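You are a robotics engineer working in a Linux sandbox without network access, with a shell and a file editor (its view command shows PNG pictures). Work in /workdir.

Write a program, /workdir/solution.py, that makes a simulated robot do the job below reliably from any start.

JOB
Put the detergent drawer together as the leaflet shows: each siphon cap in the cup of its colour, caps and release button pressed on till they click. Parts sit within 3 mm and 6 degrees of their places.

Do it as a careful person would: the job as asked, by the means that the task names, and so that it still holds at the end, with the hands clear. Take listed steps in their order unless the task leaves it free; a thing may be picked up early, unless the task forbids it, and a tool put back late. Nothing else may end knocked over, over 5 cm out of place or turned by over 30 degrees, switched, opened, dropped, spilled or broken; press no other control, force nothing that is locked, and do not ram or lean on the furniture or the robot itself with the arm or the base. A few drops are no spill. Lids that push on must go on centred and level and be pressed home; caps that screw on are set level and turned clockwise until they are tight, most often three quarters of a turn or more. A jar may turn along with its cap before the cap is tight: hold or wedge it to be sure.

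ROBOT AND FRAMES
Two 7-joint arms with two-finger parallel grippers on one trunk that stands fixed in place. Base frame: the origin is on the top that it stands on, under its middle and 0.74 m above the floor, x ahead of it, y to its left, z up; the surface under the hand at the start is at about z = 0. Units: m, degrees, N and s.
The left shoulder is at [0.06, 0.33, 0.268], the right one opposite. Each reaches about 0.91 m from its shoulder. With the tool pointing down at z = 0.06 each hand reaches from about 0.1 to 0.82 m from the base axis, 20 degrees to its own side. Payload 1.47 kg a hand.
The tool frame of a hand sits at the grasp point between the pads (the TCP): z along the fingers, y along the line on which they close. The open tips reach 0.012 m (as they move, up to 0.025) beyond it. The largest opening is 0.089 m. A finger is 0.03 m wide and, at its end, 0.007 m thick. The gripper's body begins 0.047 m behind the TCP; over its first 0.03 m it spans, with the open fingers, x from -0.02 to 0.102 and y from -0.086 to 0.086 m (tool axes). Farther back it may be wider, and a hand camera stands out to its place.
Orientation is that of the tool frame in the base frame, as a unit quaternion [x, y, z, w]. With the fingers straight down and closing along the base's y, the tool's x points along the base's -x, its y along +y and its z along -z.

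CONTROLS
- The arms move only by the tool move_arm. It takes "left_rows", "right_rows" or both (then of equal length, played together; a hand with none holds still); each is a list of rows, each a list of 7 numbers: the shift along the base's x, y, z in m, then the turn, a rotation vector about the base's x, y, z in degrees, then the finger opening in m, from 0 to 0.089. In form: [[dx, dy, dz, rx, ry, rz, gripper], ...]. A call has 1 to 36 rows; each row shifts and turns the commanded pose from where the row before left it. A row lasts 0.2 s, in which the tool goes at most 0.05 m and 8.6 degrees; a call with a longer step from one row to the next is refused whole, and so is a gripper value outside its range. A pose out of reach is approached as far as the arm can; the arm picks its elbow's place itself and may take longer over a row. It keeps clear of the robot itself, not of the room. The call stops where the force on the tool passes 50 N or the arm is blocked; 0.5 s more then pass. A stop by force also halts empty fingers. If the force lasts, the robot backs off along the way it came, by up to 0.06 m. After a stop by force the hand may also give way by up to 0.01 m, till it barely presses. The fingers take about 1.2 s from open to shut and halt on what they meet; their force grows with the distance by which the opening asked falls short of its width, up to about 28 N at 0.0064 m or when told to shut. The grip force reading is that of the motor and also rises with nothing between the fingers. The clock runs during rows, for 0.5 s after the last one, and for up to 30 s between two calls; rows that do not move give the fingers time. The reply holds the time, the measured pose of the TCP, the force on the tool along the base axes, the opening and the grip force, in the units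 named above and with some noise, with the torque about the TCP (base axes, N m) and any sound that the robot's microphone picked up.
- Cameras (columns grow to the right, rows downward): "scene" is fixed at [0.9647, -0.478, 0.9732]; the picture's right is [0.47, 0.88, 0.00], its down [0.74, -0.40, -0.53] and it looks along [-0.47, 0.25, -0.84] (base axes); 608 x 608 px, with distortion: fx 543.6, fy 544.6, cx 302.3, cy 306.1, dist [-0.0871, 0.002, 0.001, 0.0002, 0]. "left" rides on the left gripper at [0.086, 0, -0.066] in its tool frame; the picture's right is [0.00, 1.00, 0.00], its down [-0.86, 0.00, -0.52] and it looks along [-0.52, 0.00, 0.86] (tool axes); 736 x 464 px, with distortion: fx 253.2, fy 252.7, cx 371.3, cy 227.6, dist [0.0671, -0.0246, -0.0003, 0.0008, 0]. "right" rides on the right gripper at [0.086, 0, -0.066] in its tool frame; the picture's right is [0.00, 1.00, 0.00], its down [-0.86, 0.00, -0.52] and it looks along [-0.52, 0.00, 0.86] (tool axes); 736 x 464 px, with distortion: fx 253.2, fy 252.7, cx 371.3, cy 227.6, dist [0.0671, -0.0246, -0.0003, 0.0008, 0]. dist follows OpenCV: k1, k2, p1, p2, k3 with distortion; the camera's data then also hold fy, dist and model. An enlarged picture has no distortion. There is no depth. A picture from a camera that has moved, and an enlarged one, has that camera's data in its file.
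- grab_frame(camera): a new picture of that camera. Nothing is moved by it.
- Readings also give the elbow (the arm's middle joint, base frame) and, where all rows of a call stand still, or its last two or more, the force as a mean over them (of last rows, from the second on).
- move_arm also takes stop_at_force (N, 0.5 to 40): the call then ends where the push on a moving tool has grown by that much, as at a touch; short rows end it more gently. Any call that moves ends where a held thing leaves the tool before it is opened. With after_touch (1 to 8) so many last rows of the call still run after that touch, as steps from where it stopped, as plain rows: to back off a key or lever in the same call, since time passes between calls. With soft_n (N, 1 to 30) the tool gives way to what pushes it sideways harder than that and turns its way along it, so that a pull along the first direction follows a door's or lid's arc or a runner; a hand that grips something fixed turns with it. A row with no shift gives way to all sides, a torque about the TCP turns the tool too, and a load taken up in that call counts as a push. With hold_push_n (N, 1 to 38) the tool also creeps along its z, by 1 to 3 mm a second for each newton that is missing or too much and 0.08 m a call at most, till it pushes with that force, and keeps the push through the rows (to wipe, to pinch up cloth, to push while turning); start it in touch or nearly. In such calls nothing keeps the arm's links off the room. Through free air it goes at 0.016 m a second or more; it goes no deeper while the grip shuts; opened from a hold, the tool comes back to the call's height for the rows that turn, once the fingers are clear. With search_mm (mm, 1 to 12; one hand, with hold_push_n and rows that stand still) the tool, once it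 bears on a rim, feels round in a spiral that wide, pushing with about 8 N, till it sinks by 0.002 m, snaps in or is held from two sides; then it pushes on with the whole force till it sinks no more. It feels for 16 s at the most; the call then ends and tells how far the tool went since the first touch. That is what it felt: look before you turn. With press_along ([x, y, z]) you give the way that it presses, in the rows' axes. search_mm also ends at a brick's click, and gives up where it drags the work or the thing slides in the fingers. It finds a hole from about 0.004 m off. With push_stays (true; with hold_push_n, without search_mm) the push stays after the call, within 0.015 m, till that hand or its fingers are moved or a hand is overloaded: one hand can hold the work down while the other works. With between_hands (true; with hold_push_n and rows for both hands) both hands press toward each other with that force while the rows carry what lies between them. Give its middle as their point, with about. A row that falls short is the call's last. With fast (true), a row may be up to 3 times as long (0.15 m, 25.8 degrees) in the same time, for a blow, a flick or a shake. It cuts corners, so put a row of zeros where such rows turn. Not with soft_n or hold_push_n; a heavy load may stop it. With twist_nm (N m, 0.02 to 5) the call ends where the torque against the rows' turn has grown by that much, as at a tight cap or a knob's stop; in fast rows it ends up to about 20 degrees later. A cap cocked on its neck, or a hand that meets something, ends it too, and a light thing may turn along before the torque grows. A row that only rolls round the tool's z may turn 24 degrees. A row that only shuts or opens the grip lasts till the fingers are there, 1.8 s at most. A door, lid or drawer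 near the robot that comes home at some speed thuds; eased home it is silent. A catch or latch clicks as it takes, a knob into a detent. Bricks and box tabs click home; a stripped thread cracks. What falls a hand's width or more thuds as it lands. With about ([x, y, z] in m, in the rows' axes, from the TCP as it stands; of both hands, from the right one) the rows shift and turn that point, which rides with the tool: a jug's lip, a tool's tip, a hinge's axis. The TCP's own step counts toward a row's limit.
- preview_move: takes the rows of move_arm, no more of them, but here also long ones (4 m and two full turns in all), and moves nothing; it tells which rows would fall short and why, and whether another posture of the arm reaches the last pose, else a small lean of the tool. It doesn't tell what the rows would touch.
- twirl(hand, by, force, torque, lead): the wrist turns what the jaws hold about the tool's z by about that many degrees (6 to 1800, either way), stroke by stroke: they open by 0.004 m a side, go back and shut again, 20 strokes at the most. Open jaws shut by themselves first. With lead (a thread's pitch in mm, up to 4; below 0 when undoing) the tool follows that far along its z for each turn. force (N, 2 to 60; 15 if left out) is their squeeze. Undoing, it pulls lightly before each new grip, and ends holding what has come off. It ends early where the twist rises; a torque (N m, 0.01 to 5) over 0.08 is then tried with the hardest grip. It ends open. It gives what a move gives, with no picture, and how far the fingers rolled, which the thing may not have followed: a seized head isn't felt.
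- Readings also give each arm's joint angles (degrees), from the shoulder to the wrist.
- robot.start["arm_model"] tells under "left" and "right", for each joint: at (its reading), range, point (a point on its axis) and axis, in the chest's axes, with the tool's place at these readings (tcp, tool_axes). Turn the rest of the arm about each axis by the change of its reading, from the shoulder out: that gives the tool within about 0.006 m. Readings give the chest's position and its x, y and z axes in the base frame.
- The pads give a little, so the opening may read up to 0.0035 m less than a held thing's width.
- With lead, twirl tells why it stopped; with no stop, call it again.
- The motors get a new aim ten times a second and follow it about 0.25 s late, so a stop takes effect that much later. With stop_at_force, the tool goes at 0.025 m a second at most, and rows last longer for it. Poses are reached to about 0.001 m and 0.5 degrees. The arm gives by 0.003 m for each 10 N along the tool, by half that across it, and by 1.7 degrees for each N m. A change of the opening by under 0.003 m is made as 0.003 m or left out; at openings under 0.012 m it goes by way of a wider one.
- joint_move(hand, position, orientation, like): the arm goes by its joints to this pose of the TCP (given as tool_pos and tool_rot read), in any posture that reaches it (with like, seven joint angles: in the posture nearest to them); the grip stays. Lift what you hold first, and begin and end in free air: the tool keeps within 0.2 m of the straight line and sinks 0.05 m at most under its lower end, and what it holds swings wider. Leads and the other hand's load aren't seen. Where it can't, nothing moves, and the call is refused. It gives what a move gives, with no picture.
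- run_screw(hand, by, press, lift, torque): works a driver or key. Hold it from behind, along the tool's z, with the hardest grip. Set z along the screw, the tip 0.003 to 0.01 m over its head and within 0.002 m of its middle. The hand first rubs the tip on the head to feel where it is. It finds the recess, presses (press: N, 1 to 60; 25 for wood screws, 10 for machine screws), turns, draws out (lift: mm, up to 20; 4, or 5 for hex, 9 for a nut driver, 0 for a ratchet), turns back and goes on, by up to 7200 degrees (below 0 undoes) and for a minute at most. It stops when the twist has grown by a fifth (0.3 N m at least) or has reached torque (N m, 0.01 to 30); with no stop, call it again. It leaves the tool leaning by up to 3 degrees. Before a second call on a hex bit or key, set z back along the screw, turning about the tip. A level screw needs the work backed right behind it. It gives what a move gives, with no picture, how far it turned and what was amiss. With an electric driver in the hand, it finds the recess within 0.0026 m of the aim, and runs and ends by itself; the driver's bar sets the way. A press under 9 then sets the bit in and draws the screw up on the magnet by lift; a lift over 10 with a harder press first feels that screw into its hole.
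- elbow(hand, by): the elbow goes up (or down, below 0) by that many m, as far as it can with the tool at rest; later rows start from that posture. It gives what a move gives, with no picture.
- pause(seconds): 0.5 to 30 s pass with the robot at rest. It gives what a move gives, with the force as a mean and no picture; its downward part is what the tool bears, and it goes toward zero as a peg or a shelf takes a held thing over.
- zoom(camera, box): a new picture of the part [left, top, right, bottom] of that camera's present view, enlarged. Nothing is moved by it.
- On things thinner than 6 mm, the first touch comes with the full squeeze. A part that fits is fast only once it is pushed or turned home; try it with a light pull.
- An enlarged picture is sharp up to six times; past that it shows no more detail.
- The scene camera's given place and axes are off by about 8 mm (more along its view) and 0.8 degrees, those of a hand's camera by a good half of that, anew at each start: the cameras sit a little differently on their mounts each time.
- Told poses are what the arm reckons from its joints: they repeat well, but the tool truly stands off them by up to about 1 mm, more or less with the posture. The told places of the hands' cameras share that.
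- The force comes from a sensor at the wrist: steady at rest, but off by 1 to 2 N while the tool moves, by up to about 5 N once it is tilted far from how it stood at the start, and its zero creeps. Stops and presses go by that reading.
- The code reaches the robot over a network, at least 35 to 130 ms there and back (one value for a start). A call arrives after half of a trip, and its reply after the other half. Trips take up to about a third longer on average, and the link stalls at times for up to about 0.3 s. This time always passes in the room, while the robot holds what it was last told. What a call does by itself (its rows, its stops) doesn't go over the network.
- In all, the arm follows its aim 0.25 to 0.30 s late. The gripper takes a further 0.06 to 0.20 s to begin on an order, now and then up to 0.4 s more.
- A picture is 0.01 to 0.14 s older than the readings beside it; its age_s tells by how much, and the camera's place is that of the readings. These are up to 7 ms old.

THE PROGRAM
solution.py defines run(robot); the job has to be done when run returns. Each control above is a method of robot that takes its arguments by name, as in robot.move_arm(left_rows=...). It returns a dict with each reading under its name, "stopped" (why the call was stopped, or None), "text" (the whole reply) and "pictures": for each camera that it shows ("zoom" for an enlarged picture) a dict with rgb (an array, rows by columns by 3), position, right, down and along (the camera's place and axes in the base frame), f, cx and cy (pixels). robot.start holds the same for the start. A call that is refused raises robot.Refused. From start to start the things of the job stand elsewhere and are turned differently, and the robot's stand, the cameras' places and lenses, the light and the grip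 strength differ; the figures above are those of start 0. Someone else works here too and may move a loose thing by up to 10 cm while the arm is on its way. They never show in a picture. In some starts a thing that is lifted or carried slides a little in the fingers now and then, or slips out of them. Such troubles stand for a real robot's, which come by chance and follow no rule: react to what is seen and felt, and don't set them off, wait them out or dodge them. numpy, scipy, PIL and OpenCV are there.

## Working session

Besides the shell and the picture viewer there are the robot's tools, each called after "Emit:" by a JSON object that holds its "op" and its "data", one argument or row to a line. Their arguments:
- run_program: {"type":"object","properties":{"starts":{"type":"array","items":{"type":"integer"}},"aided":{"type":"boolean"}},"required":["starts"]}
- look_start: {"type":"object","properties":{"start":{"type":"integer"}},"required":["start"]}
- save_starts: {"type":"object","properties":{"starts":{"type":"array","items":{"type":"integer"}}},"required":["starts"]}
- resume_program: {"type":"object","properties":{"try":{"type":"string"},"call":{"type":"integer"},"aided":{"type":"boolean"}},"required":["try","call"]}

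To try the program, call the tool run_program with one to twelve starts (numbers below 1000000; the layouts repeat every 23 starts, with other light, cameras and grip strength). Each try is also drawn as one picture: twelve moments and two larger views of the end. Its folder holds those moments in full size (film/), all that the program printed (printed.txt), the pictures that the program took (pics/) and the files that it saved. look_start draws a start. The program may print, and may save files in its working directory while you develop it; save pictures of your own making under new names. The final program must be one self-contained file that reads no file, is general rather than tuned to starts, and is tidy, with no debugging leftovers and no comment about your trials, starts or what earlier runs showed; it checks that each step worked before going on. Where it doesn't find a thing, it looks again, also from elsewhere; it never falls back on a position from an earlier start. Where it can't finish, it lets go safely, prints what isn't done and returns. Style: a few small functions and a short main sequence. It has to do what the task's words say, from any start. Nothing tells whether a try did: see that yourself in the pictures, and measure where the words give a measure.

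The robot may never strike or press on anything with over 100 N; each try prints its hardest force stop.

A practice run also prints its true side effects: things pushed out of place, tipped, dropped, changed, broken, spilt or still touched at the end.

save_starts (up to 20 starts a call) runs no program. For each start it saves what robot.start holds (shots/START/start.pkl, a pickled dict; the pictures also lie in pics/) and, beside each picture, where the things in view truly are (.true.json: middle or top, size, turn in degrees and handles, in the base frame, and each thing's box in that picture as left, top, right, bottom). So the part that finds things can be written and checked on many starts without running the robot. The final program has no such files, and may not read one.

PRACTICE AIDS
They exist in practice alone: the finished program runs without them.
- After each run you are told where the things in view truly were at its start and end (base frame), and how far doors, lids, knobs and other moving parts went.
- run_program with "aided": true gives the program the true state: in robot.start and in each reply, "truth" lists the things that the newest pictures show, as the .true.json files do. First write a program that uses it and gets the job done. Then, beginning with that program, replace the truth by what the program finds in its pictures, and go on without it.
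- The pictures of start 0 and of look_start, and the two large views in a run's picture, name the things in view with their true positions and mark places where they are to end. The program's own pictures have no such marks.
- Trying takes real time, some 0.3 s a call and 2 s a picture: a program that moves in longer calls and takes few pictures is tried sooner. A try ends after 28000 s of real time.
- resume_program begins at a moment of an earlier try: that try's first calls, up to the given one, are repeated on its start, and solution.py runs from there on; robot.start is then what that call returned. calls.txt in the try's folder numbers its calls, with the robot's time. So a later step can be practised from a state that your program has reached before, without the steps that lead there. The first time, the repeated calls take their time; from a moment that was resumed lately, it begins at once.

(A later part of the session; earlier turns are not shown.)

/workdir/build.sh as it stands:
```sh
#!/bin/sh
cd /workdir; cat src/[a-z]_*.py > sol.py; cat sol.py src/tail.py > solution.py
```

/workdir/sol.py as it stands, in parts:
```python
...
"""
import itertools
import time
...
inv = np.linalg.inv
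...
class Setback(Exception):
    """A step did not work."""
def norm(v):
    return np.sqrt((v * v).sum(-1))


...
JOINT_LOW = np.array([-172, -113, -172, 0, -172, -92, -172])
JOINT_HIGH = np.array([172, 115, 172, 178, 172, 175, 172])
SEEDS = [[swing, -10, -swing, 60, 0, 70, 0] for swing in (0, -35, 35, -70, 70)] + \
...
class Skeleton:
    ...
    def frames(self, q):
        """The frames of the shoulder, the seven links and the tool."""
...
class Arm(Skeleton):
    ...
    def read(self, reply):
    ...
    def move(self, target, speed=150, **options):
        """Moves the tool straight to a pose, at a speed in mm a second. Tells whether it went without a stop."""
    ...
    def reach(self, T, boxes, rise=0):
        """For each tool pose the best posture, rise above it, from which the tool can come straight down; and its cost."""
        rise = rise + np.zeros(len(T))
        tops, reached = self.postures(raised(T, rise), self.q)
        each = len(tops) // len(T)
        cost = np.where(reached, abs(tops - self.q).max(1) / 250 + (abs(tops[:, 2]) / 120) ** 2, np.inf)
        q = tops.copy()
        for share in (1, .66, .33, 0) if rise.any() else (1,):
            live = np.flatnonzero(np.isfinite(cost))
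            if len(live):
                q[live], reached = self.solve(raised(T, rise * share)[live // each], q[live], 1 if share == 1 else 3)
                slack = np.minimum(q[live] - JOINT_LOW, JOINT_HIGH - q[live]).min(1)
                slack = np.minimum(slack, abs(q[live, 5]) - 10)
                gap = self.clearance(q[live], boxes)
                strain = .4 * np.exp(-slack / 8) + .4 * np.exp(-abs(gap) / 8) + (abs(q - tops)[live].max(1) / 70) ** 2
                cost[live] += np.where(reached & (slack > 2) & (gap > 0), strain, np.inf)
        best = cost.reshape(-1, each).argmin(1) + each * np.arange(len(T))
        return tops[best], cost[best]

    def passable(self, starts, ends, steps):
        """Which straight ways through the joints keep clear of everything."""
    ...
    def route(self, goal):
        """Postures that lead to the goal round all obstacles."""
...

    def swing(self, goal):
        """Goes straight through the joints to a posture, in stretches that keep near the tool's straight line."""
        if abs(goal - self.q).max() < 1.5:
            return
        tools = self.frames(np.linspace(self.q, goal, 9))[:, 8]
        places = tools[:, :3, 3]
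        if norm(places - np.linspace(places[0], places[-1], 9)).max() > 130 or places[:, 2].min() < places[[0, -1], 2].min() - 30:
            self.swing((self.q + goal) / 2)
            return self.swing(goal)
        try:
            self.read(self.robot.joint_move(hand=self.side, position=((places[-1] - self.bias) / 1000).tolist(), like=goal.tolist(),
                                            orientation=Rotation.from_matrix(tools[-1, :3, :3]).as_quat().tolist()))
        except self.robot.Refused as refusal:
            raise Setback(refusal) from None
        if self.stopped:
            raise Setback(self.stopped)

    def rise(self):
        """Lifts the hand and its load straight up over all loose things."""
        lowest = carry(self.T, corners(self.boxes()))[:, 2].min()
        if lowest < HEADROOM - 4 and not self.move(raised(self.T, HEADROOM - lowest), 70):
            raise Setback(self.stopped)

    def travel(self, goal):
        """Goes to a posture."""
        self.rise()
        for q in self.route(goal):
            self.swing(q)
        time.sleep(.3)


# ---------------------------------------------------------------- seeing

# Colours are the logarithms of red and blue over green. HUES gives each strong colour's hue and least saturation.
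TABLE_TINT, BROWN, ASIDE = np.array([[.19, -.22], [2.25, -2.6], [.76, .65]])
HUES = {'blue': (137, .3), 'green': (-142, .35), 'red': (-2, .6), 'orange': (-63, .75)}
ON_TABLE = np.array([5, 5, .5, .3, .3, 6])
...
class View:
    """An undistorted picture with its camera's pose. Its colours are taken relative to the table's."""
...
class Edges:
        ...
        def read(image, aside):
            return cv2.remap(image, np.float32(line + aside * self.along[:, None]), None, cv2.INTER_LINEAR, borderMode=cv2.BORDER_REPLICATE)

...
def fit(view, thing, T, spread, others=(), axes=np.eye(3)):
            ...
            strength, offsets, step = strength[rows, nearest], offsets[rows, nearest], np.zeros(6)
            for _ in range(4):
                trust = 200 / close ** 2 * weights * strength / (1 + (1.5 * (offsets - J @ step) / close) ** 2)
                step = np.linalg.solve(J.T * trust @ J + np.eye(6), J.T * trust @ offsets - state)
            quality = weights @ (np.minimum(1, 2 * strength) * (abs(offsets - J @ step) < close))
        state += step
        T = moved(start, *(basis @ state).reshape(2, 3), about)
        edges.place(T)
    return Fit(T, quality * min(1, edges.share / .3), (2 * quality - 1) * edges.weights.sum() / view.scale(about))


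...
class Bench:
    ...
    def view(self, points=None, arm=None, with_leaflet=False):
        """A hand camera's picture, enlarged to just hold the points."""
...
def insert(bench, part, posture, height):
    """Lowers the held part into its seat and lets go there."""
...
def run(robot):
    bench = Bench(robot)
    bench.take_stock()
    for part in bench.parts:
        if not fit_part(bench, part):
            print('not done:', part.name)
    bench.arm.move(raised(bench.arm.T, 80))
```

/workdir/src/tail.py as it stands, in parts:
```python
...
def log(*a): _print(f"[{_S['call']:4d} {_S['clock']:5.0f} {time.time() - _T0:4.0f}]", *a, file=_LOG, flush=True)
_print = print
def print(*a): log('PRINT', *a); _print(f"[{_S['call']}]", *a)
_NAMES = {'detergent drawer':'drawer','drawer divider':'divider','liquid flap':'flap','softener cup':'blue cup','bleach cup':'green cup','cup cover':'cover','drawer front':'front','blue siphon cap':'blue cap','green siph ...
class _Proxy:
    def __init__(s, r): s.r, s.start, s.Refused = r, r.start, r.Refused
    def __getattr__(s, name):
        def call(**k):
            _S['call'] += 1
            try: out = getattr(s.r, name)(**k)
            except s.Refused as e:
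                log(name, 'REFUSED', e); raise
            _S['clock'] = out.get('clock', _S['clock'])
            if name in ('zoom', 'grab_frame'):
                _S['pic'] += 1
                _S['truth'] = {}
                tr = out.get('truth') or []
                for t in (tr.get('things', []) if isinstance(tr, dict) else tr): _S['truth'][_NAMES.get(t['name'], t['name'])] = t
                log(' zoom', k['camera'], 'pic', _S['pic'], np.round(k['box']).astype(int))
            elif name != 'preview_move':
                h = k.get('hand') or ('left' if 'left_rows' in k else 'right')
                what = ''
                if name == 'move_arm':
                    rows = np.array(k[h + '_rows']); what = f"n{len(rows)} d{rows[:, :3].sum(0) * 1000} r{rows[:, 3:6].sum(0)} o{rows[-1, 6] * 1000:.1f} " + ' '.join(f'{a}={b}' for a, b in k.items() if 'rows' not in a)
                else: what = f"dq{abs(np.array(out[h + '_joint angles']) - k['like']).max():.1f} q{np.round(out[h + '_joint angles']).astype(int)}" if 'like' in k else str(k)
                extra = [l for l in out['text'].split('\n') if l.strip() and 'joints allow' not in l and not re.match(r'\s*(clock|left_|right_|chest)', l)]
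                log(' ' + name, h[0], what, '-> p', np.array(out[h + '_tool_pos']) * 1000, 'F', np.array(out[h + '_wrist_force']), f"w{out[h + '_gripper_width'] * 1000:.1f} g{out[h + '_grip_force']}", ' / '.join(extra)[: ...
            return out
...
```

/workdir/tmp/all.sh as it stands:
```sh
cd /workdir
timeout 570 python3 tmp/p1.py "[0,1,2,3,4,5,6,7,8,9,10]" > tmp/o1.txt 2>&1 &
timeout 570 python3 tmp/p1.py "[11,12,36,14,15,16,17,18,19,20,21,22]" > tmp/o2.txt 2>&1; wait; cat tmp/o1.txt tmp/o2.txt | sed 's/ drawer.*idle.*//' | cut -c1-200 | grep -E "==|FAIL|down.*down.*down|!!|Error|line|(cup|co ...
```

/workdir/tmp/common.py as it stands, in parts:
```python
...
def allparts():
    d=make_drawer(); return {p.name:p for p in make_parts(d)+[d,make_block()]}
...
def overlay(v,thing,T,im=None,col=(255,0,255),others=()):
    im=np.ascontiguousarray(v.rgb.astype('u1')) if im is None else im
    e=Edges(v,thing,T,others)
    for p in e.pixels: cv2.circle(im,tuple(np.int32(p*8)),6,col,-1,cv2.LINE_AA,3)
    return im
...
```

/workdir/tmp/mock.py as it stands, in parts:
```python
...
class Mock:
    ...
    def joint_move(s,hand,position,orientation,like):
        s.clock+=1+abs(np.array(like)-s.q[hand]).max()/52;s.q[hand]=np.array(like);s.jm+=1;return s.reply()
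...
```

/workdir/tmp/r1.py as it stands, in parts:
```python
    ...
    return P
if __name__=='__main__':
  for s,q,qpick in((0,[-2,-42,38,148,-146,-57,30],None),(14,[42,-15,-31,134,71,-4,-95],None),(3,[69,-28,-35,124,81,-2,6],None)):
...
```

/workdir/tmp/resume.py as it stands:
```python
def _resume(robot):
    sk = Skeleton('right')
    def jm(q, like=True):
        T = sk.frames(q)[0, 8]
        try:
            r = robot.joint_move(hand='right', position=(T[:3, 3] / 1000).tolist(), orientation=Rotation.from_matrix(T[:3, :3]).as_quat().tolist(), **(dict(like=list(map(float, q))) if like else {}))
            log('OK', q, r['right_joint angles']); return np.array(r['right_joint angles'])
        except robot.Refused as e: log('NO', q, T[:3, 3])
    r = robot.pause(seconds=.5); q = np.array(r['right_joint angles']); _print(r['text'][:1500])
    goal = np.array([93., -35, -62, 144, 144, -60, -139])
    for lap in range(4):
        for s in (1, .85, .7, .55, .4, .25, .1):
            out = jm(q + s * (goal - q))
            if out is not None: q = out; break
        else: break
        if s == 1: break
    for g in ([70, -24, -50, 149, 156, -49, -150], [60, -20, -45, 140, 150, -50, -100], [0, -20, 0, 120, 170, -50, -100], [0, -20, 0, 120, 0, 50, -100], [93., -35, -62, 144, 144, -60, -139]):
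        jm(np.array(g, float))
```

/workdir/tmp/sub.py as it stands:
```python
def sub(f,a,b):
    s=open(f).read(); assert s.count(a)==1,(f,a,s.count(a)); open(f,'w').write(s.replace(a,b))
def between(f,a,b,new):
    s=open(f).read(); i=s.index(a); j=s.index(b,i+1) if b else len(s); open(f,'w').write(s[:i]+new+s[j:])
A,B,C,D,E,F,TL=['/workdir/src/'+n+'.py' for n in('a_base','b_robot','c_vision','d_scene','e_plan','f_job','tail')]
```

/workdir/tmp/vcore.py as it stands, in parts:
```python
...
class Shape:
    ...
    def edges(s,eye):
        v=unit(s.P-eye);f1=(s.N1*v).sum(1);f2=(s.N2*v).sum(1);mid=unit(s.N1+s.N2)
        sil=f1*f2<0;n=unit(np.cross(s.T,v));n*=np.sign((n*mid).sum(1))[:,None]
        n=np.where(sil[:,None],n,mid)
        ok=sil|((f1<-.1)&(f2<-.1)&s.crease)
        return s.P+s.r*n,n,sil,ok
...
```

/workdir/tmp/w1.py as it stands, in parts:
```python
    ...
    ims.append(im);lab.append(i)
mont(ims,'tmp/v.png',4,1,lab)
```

```bash
cd /workdir && ls -d runs/017*; grep -v "joint_move" runs/017*/log.txt; sed -n 50,60p runs/016_start14/calls.txt
```

```text
runs/017_start14
[   1    80  160]  pause r {'seconds': 0.5} -> p [ 611.2 -309.7  348.5] F [-0.1  0.2 -0.4] w32.0 g28.0 
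[   2    80  162] NO [  93.  -35.  -62.  144.  144.  -60. -139.] [ 291.7 -293.3  157. ]
[   3    80  162] NO [  85.5  -32.   -57.3  142.4  133.   -51.7 -132.5] [ 367.6 -309.8  171.2]
[   4    80  163] NO [  77.9  -29.   -52.7  140.9  122.1  -43.3 -125.9] [ 436.5 -325.8  201.8]
[   5    80  164] NO [  70.4  -26.   -48.   139.3  111.1  -35.  -119.4] [ 494.5 -336.5  242.1]
[   6    80  164] NO [  62.8  -22.9  -43.3  137.8  100.1  -26.6 -112.8] [ 540.5 -338.9  283.9]
[   7    81  167] OK [  55.3  -19.9  -38.7  136.2   89.2  -18.3 -106.3] [51.5, -19.0, -35.7, 136.7, 87.8, -16.8, -104.3]
[   8    81  168] NO [  93.  -35.  -62.  144.  144.  -60. -139.] [ 291.7 -293.3  157. ]
[   9    83  173] OK [  86.8  -32.6  -58.1  142.9  135.6  -53.5 -133.8] [87.0, -33.0, -58.0, 143.2, 135.0, -53.6, -133.1]
[  10    84  177] OK [  93.  -35.  -62.  144.  144.  -60. -139.] [93.4, -35.8, -62.0, 144.3, 143.4, -60.3, -138.2]
[  11    86  181] OK [  70.  -24.  -50.  149.  156.  -49. -150.] [71.7, -25.3, -51.1, 149.4, 154.5, -49.3, -148.5]
[  12    88  187] OK [  60.  -20.  -45.  140.  150.  -50. -100.] [60.3, -19.7, -45.4, 139.8, 150.2, -50.0, -100.3]
[  13    89  191] OK [   0.  -20.    0.  120.  170.  -50. -100.] [4.1, -20.1, -2.7, 120.2, 167.9, -50.2, -97.8]
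[  14    94  199] OK [   0.  -20.    0.  120.    0.   50. -100.] [0.5, -20.1, -0.4, 120.2, -0.4, 49.8, -99.8]
[  15    97  206] OK [  93.  -35.  -62.  144.  144.  -60. -139.] [93.1, -35.4, -61.7, 144.4, 143.5, -60.0, -138.2]
50 76.3 s move_arm
51 76.3 s zoom
52 78.8 s joint_move
```

```bash
cd /workdir && grep "joint_move r" runs/017*/log.txt | cut -c1-250
```

```text
[   7    81  167]  joint_move r dq3.8 q[  52  -19  -36  137   88  -17 -104] -> p [ 575.6 -332.9  319.1] F [ 0.3  0.4 -0.3] w32.0 g28.0 
[   9    83  173]  joint_move r dq0.7 q[  87  -33  -58  143  135  -54 -133] -> p [ 350.4 -306.5  166.3] F [ 0.   0.  -0.4] w32.0 g27.6 
[  10    84  177]  joint_move r dq0.8 q[  93  -36  -62  144  143  -60 -138] -> p [ 291.5 -293.   156.8] F [ 0.2  0.  -0.2] w32.0 g28.6 
[  11    86  181]  joint_move r dq1.7 q[  72  -25  -51  149  154  -49 -148] -> p [ 268.8 -305.5  133.1] F [-0.1  0.2 -0.3] w32.0 g27.9 
[  12    88  187]  joint_move r dq0.4 q[  60  -20  -45  140  150  -50 -100] -> p [ 341.3 -349.6  175.7] F [ 0.   0.3 -0.2] w0.0 g19.4 stopped (right hand): the held thing left the tool; the commanded pose is now the measured one
[  13    89  191]  joint_move r dq4.1 q[  4 -20  -3 120 168 -50 -98] -> p [ 418.  -371.2  329.8] F [ 0.   0.2 -0.1] w0.0 g22.6 
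[  14    94  199]  joint_move r dq0.5 q[   0  -20    0  120    0   50 -100] -> p [ 548.9 -330.1  402.1] F [0.  0.2 0. ] w0.0 g22.7 
[  15    97  206]  joint_move r dq0.8 q[  93  -35  -62  144  144  -60 -138] -> p [ 291.4 -293.1  156.7] F [0.  0.2 0. ] w0.0 g22.9 
```

```bash
cd /workdir && rm tmp/resume.py; tmp/lg 016_start9 146 150 | grep "drawer"; grep -A1 "^\[ 150.*zoom" runs/016_start9/log.txt | head -1; ls runs/016_start9/pics | sed -n '1,12p'; cat > tmp/show.py <<'EOF'
# show.py RUN pic[,pic...] : fits of these pictures, drawn over them
from common import *
def load(run):
    d=glob.glob(f'runs/{run}*')[0];return d,pickle.load(open(d+'/fits.pkl','rb'))
def get_view(d,F,n):
    v=F['views'][n];files=sorted(glob.glob(d+'/pics/*_zoom.png'));rgb=cv2.imread(files[n-1])[...,::-1]
    T=v['told'];view=View(dict(position=T[:3,3]/1000,right=T[:3,0],down=T[:3,1],along=T[:3,2],f=v['f'],cx=v['mid'][0],cy=v['mid'][1],rgb=rgb),inv(T)@v['T'],v['cast'])
    view.clear=np.unpackbits(v['clear'])[:rgb.shape[0]*rgb.shape[1]].reshape(rgb.shape[:2])>0;view.raw=rgb;view.truth=v['truth'];return view
def context(f,P):
    for n,T in f['others'].items(): P[n].T=T
    t=P[f['name']];t.T=f['own'];t.riders=[P[r] for r in f['riders']];return t,[P[n] for n in f['others']]
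if __name__=='__main__':
    d,F=load(sys.argv[1]);P=allparts();ims=[]
    for n in map(int,sys.argv[2].split(',')):
        if n not in F['views']: ims.append(cv2.imread(sorted(glob.glob(d+'/pics/*_zoom.png'))[n-1])[...,::-1]);continue
        v=get_view(d,F,n);im=np.ascontiguousarray(v.raw.copy());best={}
        if len(sys.argv)>3: im[~v.clear]=im[~v.clear]//2+np.array([40,0,40],'u1')
        for f in F['fits']:
            if f['pic']==n and f['name'] in P and (f['name'] not in best or f['out'][2]>best[f['name']]['out'][2]): best[f['name']]=f
        for k,(name,f) in enumerate(best.items()):
            t,o=context(f,P);overlay(v,t,f['out'][0],im,[(255,0,255),(255,255,0),(0,255,255)][k%3],o);cv2.putText(im,f"{n} {name} {f['out'][1]:.2f}",(5,20+20*k),0,.6,(255,255,0),2)
        ims.append(im)
    ims=[cv2.resize(np.ascontiguousarray(i),(736,464)) for i in ims]+[np.zeros((464,736,3),'u1')]*(len(ims)%2 if len(ims)>1 else 0)
    cv2.imwrite('tmp/v.png',(np.vstack([np.hstack(ims[k:k+2]) for k in range(0,len(ims),2)]))[...,::-1])
EOF
grep "^\[ 1[45][0789].*zoom" runs/016_start9/log.txt
```

```text
[147 207 692] fit drawer q0.66 e514 c[332.3 -293. 23.] yaw-44.0 z[0.0, 0.0, 1.0] d[0.6 0.7 0.2] r[-0. -0. -0.1] ERR[1.3 0. -0.] yaw-43.0 tilt0
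[150 209 699] fit drawer q0.61 e505 c[332.3 -292.8 22.9] yaw-44.0 z[-0.0, 0.0, 1.0] d[0. 0.1 -0.1] r[-0. -0.1 0.1] ERR[1.3 0.2 -0.1] yaw-43.0 tilt0
[150 209 699] PRINT green cup: the drawer is not where it was
[ 150   209  699]  zoom right pic 65 [  0   0 604 381]
000_left.json
000_left.png
000_right.json
000_right.png
000_scene.json
000_scene.png
002_zoom.json
002_zoom.png
003_zoom.json
003_zoom.png
005_zoom.json
005_zoom.png
[ 147   207  692]  zoom right pic 63 [ 29   0 549 328]
[ 148   207  694]  zoom right pic 64 [223 193 533 388]
[ 150   209  699]  zoom right pic 65 [  0   0 604 381]
[ 157   212  723]  zoom right pic 68 [  0   0 736 464]
[ 159   212  729]  zoom right pic 69 [  0   0 736 464]
```

```bash
cd /workdir && python3 tmp/show.py 016_start9 63,65,64,53 m
```

```text
(no output)
```

View /workdir/tmp/v.png

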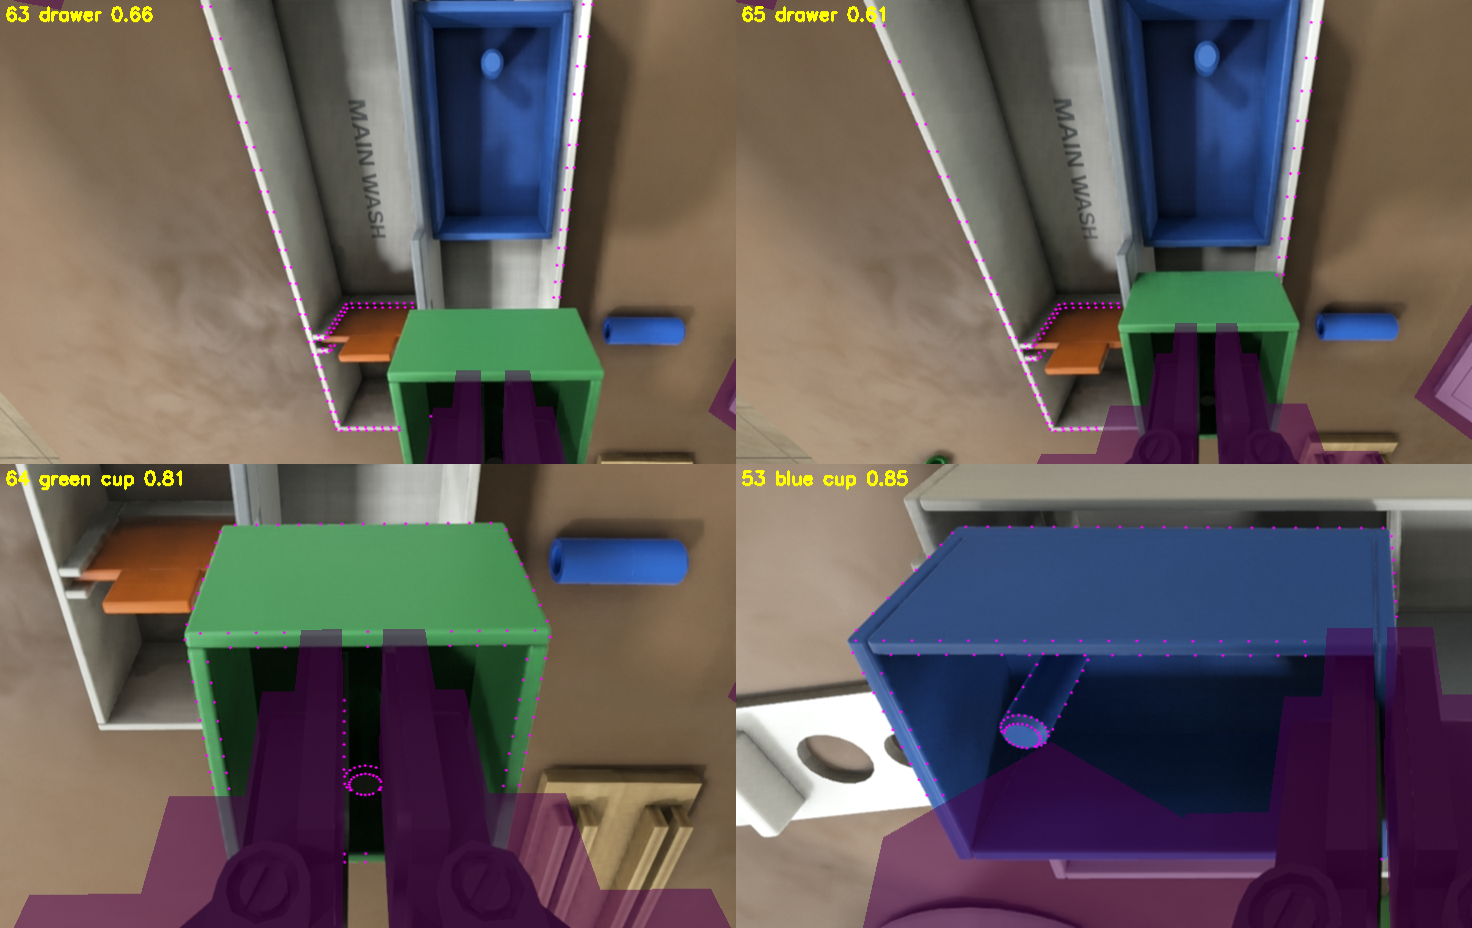

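```bash
cd /workdir && python3 - <<'EOF'
import sys; sys.path.insert(0,'tmp')
from sub import *
between(B,'    def swing(self, goal):','    def rise(self):','''    def stride(self, goal):
        """Goes straight through the joints toward a posture, as far as the robot will in one call. Tells whether all the way."""
        for share in (1, .5, .25, .12):
            way = np.linspace(self.q, self.q + share * (goal - self.q), 9)
            tools = self.frames(way)[:, 8]
            places = tools[:, :3, 3]
            if norm(places - np.linspace(places[0], places[-1], 9)).max() < 130 and places[:, 2].min() > places[[0, -1], 2].min() - 30:
                with contextlib.suppress(self.robot.Refused):
                    self.read(self.robot.joint_move(hand=self.side, position=((places[-1] - self.bias) / 1000).tolist(), like=way[-1].tolist(),
                                                    orientation=Rotation.from_matrix(tools[-1, :3, :3]).as_quat().tolist()))
                    break
        else:
            self.move(tools[-1])
        if self.stopped:
            raise Setback(self.stopped)
        return share == 1

''')
between(B,'    def travel(self, goal):',None,'''    def travel(self, goal):
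        """Goes to a posture."""
        self.rise()
        way = self.route(goal)
        for _ in range(25):
            if abs(way[0] - self.q).max() < 1.5 or self.stride(way[0]):
                way.pop(0)
            if not way:
                return time.sleep(.3)
            if not self.passable(self.q, way[0][None], 20)[0]:
                way = self.route(goal)
        raise Setback('no way there')
''')
sub(A,"import itertools","import contextlib\nimport itertools")
sub(B,"abs(tops - self.q).max(1) / 250 + (abs(tops[:, 2]) / 120) ** 2, np.inf)","abs(tops - self.q).max(1) / 250 + (tops[:, 2] / 120) ** 2 + 2 * (tops[:, 5] < 0), np.inf)")
sub(B,"JOINT_HIGH = np.array([172, 115, 172, 178, 172, 175, 172])","JOINT_HIGH = np.array([172, 115, 172, 180, 172, 175, 172])")
sub(B,"strain = .4 * np.exp(-slack / 8)","strain = .4 * np.exp(-abs(slack) / 6)")
sub(C,"min(1, edges.share / .3)","min(1, edges.share / .2)")
sub(F,"""            print('not done:', part.name)
""","""            print('not done:', part.name)
            break
""")
sub(TL,"log(name, 'REFUSED', e); raise","log(name, 'REFUSED', e, np.round(k.get('like', 0))); raise")
sub(TL,"def print(*a): log('PRINT', *a); _print(f\"[{_S['call']}]\", *a)","def print(*a):\n    log('PRINT', *a); _S['n'] = _S.get('n', 0) + 1\n    if _S['n'] < 9 or 'not done' in str(a[0]): _print(f\"[{_S['call']}]\", *[str(x)[:70] for x in a])")
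EOF
./build.sh; sh tmp/all.sh
```

```text
== layout 0 right
   !! row short right [456.32  79.9  449.38] [  45.2    41.84    4.12   17.48   -3.2   120.47 -133.24]
== layout 1 left
== layout 2 right
== layout 3 left
== layout 4 right
== layout 5 right
== layout 6 left
== layout 7 left
== layout 8 right
== layout 9 right
== layout 10 right
== layout 11 right
   !! row short left [456.38 -78.39 450.22] [  44.53   41.24    6.74   18.39   -5.19  120.1  -132.92]
== layout 12 right
   !! row short left [455.25 -83.22 449.42] [  45.57   43.21    4.64   15.13   -3.75  121.51 -132.89]
== layout 36 right
  blue cap   cpu  7.0 t  78 jm10 pick w16 lean0 c1.7 on11.7 | down lean0 [ 325. -550.] | pick w16 lean0 c1.7 on12.0 | down lean0 [ 325. -550.] | pick w16 lean45 c1.8 on6.4 | down lean45 [ 325. -550.] 
== layout 14 right
== layout 15 left
== layout 16 left
== layout 17 right
== layout 18 right
== layout 19 left
   !! row short left [454.11 -88.41 449.91] [  46.22   44.59    4.54   12.79   -3.89  122.34 -132.56]
== layout 20 right
  green cup  cpu  1.0 t  42 jm6 pick w8 lean15 c1.7 on7.6 | down lean15 [ 425. -300.] | pick w8 lean0 c1.7 on3.8 | seat h0 lean0
== layout 21 right
== layout 22 left
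```

Emit:
{"op": "run_program", "data": {
  "starts": [0,3,14,1],
  "aided": true
}}

```text
start 0: the program ran to its end; ended at 253 s after 181 calls; force stops 0; side effects: drawer softener siphon is still touched; picture: runs/018_start0/film.png
truly, at the start (base frame, m): detergent drawer middle [0.374, -0.256, 0.023], turned -160.0 degrees; drawer divider middle [0.076, -0.129, 0.036], turned 101.0 degrees; liquid flap middle [0.119, -0.121, 0.035], turned -169.0 degrees; softener cup middle [0.229, -0.048, 0.016], turned -107.0 degrees; bleach cup middle [0.269, 0.113, 0.016], turned -151.0 degrees; cup cover middle [0.686, -0.34, 0.009], turned 152.0 degrees; drawer front middle [0.659, -0.594, 0.029], turned 128.0 degrees; blue siphon cap middle [0.637, -0.44, 0.008], turned 111.0 degrees; green siphon cap middle [0.226, -0.346, 0.008], turned -61.0 degrees; release button middle [0.459, -0.484, 0.009], turned -163.0 degrees; leaflet middle [0.249, -0.566, 0.133], turned 139.0 degrees
truly, at the end (base frame, m): detergent drawer middle [0.376, -0.255, 0.023], turned -160.0 degrees; drawer divider middle [0.373, -0.256, 0.032], turned 20.0 degrees; liquid flap middle [0.325, -0.243, 0.031], turned -160.0 degrees; softener cup middle [0.428, -0.268, 0.02], turned -161.0 degrees; bleach cup middle [0.36, -0.292, 0.02], turned -160.0 degrees; cup cover middle [0.686, -0.34, 0.009], turned 152.0 degrees; drawer front middle [0.659, -0.594, 0.029], turned 128.0 degrees; blue siphon cap middle [0.526, -0.374, 0.2], turned 60.0 degrees; green siphon cap middle [0.226, -0.346, 0.008], turned -61.0 degrees; release button middle [0.459, -0.484, 0.009], turned -163.0 degrees; leaflet middle [0.249, -0.566, 0.133], turned 139.0 degrees
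[127] green cup: no way to press the green cup
[168] blue cap: the blue cap is not seen in the fingers
[170] blue cap: the blue cap is not seen in the fingers
[171] blue cap: the blue cap is not seen in the fingers
[172] blue cap: the blue cap is not seen in the fingers
[173] blue cap: the blue cap is not seen in the fingers
[174] blue cap: the blue cap is not seen in the fingers
[175] blue cap: the blue cap is not seen in the fingers
[180] not done: blue cap
clock 253.2 calls 181 pics 86 cpu 41 wall 877

start 3: the program ran to its end; ended at 437 s after 331 calls; force stops 0; side effects: none; picture: runs/018_start3/film.png
truly, at the start (base frame, m): detergent drawer middle [0.286, 0.342, 0.023], turned -102.0 degrees; drawer divider middle [0.163, -0.067, 0.036], turned -172.0 degrees; liquid flap middle [0.157, -0.023, 0.035], turned -82.0 degrees; softener cup middle [0.055, 0.177, 0.016], turned 107.0 degrees; bleach cup middle [0.344, 0.12, 0.016], turned -141.0 degrees; cup cover middle [0.39, 0.493, 0.009], turned -47.0 degrees; drawer front middle [0.574, 0.352, 0.029], turned -55.0 degrees; blue siphon cap middle [0.494, 0.383, 0.008], turned -13.0 degrees; green siphon cap middle [0.146, 0.124, 0.008], turned -178.0 degrees; release button middle [0.52, 0.449, 0.009], turned -49.0 degrees; leaflet middle [0.6, 0.158, 0.133], turned -138.0 degrees; slotted block middle [0.16, -0.045, 0.01], turned -172.0 degrees
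truly, at the end (base frame, m): detergent drawer middle [0.289, 0.343, 0.023], turned -102.0 degrees; drawer divider middle [0.288, 0.34, 0.032], turned -102.0 degrees; liquid flap middle [0.251, 0.307, 0.031], turned 78.0 degrees; softener cup middle [0.327, 0.381, 0.02], turned -102.0 degrees; bleach cup middle [0.313, 0.311, 0.02], turned -102.0 degrees; cup cover middle [0.39, 0.493, 0.009], turned -47.0 degrees; drawer front middle [0.574, 0.352, 0.029], turned -55.0 degrees; blue siphon cap middle [0.332, 0.405, 0.03], turned -111.0 degrees; green siphon cap middle [0.146, 0.124, 0.008], turned -178.0 degrees; release button middle [0.52, 0.449, 0.009], turned -49.0 degrees; leaflet middle [0.6, 0.158, 0.133], turned -138.0 degrees
[147] blue cap: the blue cap is not where it was
[201] blue cap: the blue cap is not where it was
[217] blue cap: not found: blue cap
[233] blue cap: not found: blue cap
[249] blue cap: not found: blue cap
[265] blue cap: not found: blue cap
[281] blue cap: not found: blue cap
[297] blue cap: not found: blue cap
[330] not done: blue cap
clock 437.1 calls 331 pics 152 cpu 63 wall 1335

start 14: the program ran to its end; ended at 316 s after 201 calls; force stops 0; side effects: none; picture: runs/018_start14/film.png
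truly, at the start (base frame, m): detergent drawer middle [0.294, -0.295, 0.023], turned 104.0 degrees; drawer divider middle [0.529, -0.394, 0.036], turned -45.0 degrees; liquid flap middle [0.498, -0.426, 0.035], turned 45.0 degrees; softener cup middle [0.594, -0.639, 0.016], turned -43.0 degrees; bleach cup middle [0.727, -0.484, 0.016], turned -141.0 degrees; cup cover middle [0.119, -0.122, 0.009], turned -95.0 degrees; drawer front middle [0.203, 0.029, 0.029], turned 152.0 degrees; blue siphon cap middle [0.388, -0.205, 0.008], turned -39.0 degrees; green siphon cap middle [0.374, -0.525, 0.008], turned 88.0 degrees; release button middle [0.489, -0.256, 0.009], turned -3.0 degrees; leaflet middle [0.533, -0.074, 0.133], turned -43.0 degrees; slotted block middle [0.514, -0.41, 0.01], turned -45.0 degrees
truly, at the end (base frame, m): detergent drawer middle [0.294, -0.295, 0.023], turned 104.0 degrees; drawer divider middle [0.294, -0.291, 0.032], turned -76.0 degrees; liquid flap middle [0.498, -0.426, 0.035], turned 45.0 degrees; softener cup middle [0.594, -0.639, 0.016], turned -43.0 degrees; bleach cup middle [0.727, -0.484, 0.016], turned -141.0 degrees; cup cover middle [0.119, -0.122, 0.009], turned -95.0 degrees; drawer front middle [0.203, 0.029, 0.029], turned 152.0 degrees; blue siphon cap middle [0.388, -0.205, 0.008], turned -39.0 degrees; green siphon cap middle [0.374, -0.525, 0.008], turned 88.0 degrees; release button middle [0.489, -0.256, 0.009], turned -3.0 degrees; slotted block middle [0.514, -0.41, 0.01], turned -45.0 degrees
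[70] divider: the divider is not where it was
[138] divider: not found: divider
[177] divider: no way to take the divider
[192] divider: no view of that place
[193] divider: no view of that place
[194] divider: no view of that place
[195] divider: no view of that place
[196] divider: no view of that place
[200] not done: divider
clock 315.9 calls 201 pics 70 cpu 45 wall 908

start 1: the program ran to its end; ended at 233 s after 187 calls; force stops 0; side effects: none; picture: runs/018_start1/film.png
truly, at the start (base frame, m): detergent drawer middle [0.332, 0.354, 0.023], turned 135.0 degrees; drawer divider middle [0.25, 0.097, 0.036], turned -133.0 degrees; liquid flap middle [0.218, 0.127, 0.035], turned -43.0 degrees; softener cup middle [0.276, -0.012, 0.016], turned 54.0 degrees; bleach cup middle [0.407, 0.178, 0.016], turned -135.0 degrees; cup cover middle [0.467, 0.538, 0.009], turned 42.0 degrees; drawer front middle [0.539, 0.44, 0.029], turned -46.0 degrees; blue siphon cap middle [0.292, 0.221, 0.008], turned 167.0 degrees; green siphon cap middle [0.032, 0.16, 0.008], turned 82.0 degrees; release button middle [0.438, 0.234, 0.009], turned -33.0 degrees; leaflet middle [0.633, 0.183, 0.133], turned -132.0 degrees; slotted block middle [0.234, 0.112, 0.01], turned -133.0 degrees
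truly, at the end (base frame, m): detergent drawer middle [0.332, 0.354, 0.023], turned 135.0 degrees; drawer divider middle [0.33, 0.356, 0.032], turned -45.0 degrees; liquid flap middle [0.322, 0.405, 0.031], turned -45.0 degrees; softener cup middle [0.343, 0.301, 0.02], turned 135.0 degrees; bleach cup middle [0.293, 0.352, 0.026], turned 136.0 degrees; cup cover middle [0.467, 0.538, 0.009], turned 42.0 degrees; drawer front middle [0.539, 0.44, 0.029], turned -46.0 degrees; blue siphon cap middle [0.292, 0.221, 0.008], turned 167.0 degrees; green siphon cap middle [0.032, 0.16, 0.008], turned 82.0 degrees; release button middle [0.438, 0.234, 0.009], turned -33.0 degrees; slotted block middle [0.233, 0.113, 0.01], turned -133.0 degrees
[91] flap: the flap is not where it was
[149] green cup: the green cup is not where it was put
[167] green cup: no way to take the green cup
[169] green cup: no way to take the green cup
[171] green cup: no way to take the green cup
[173] green cup: no way to take the green cup
[175] green cup: no way to take the green cup
[177] green cup: no way to take the green cup
[186] not done: green cup
clock 232.7 calls 187 pics 90 cpu 46 wall 819
```

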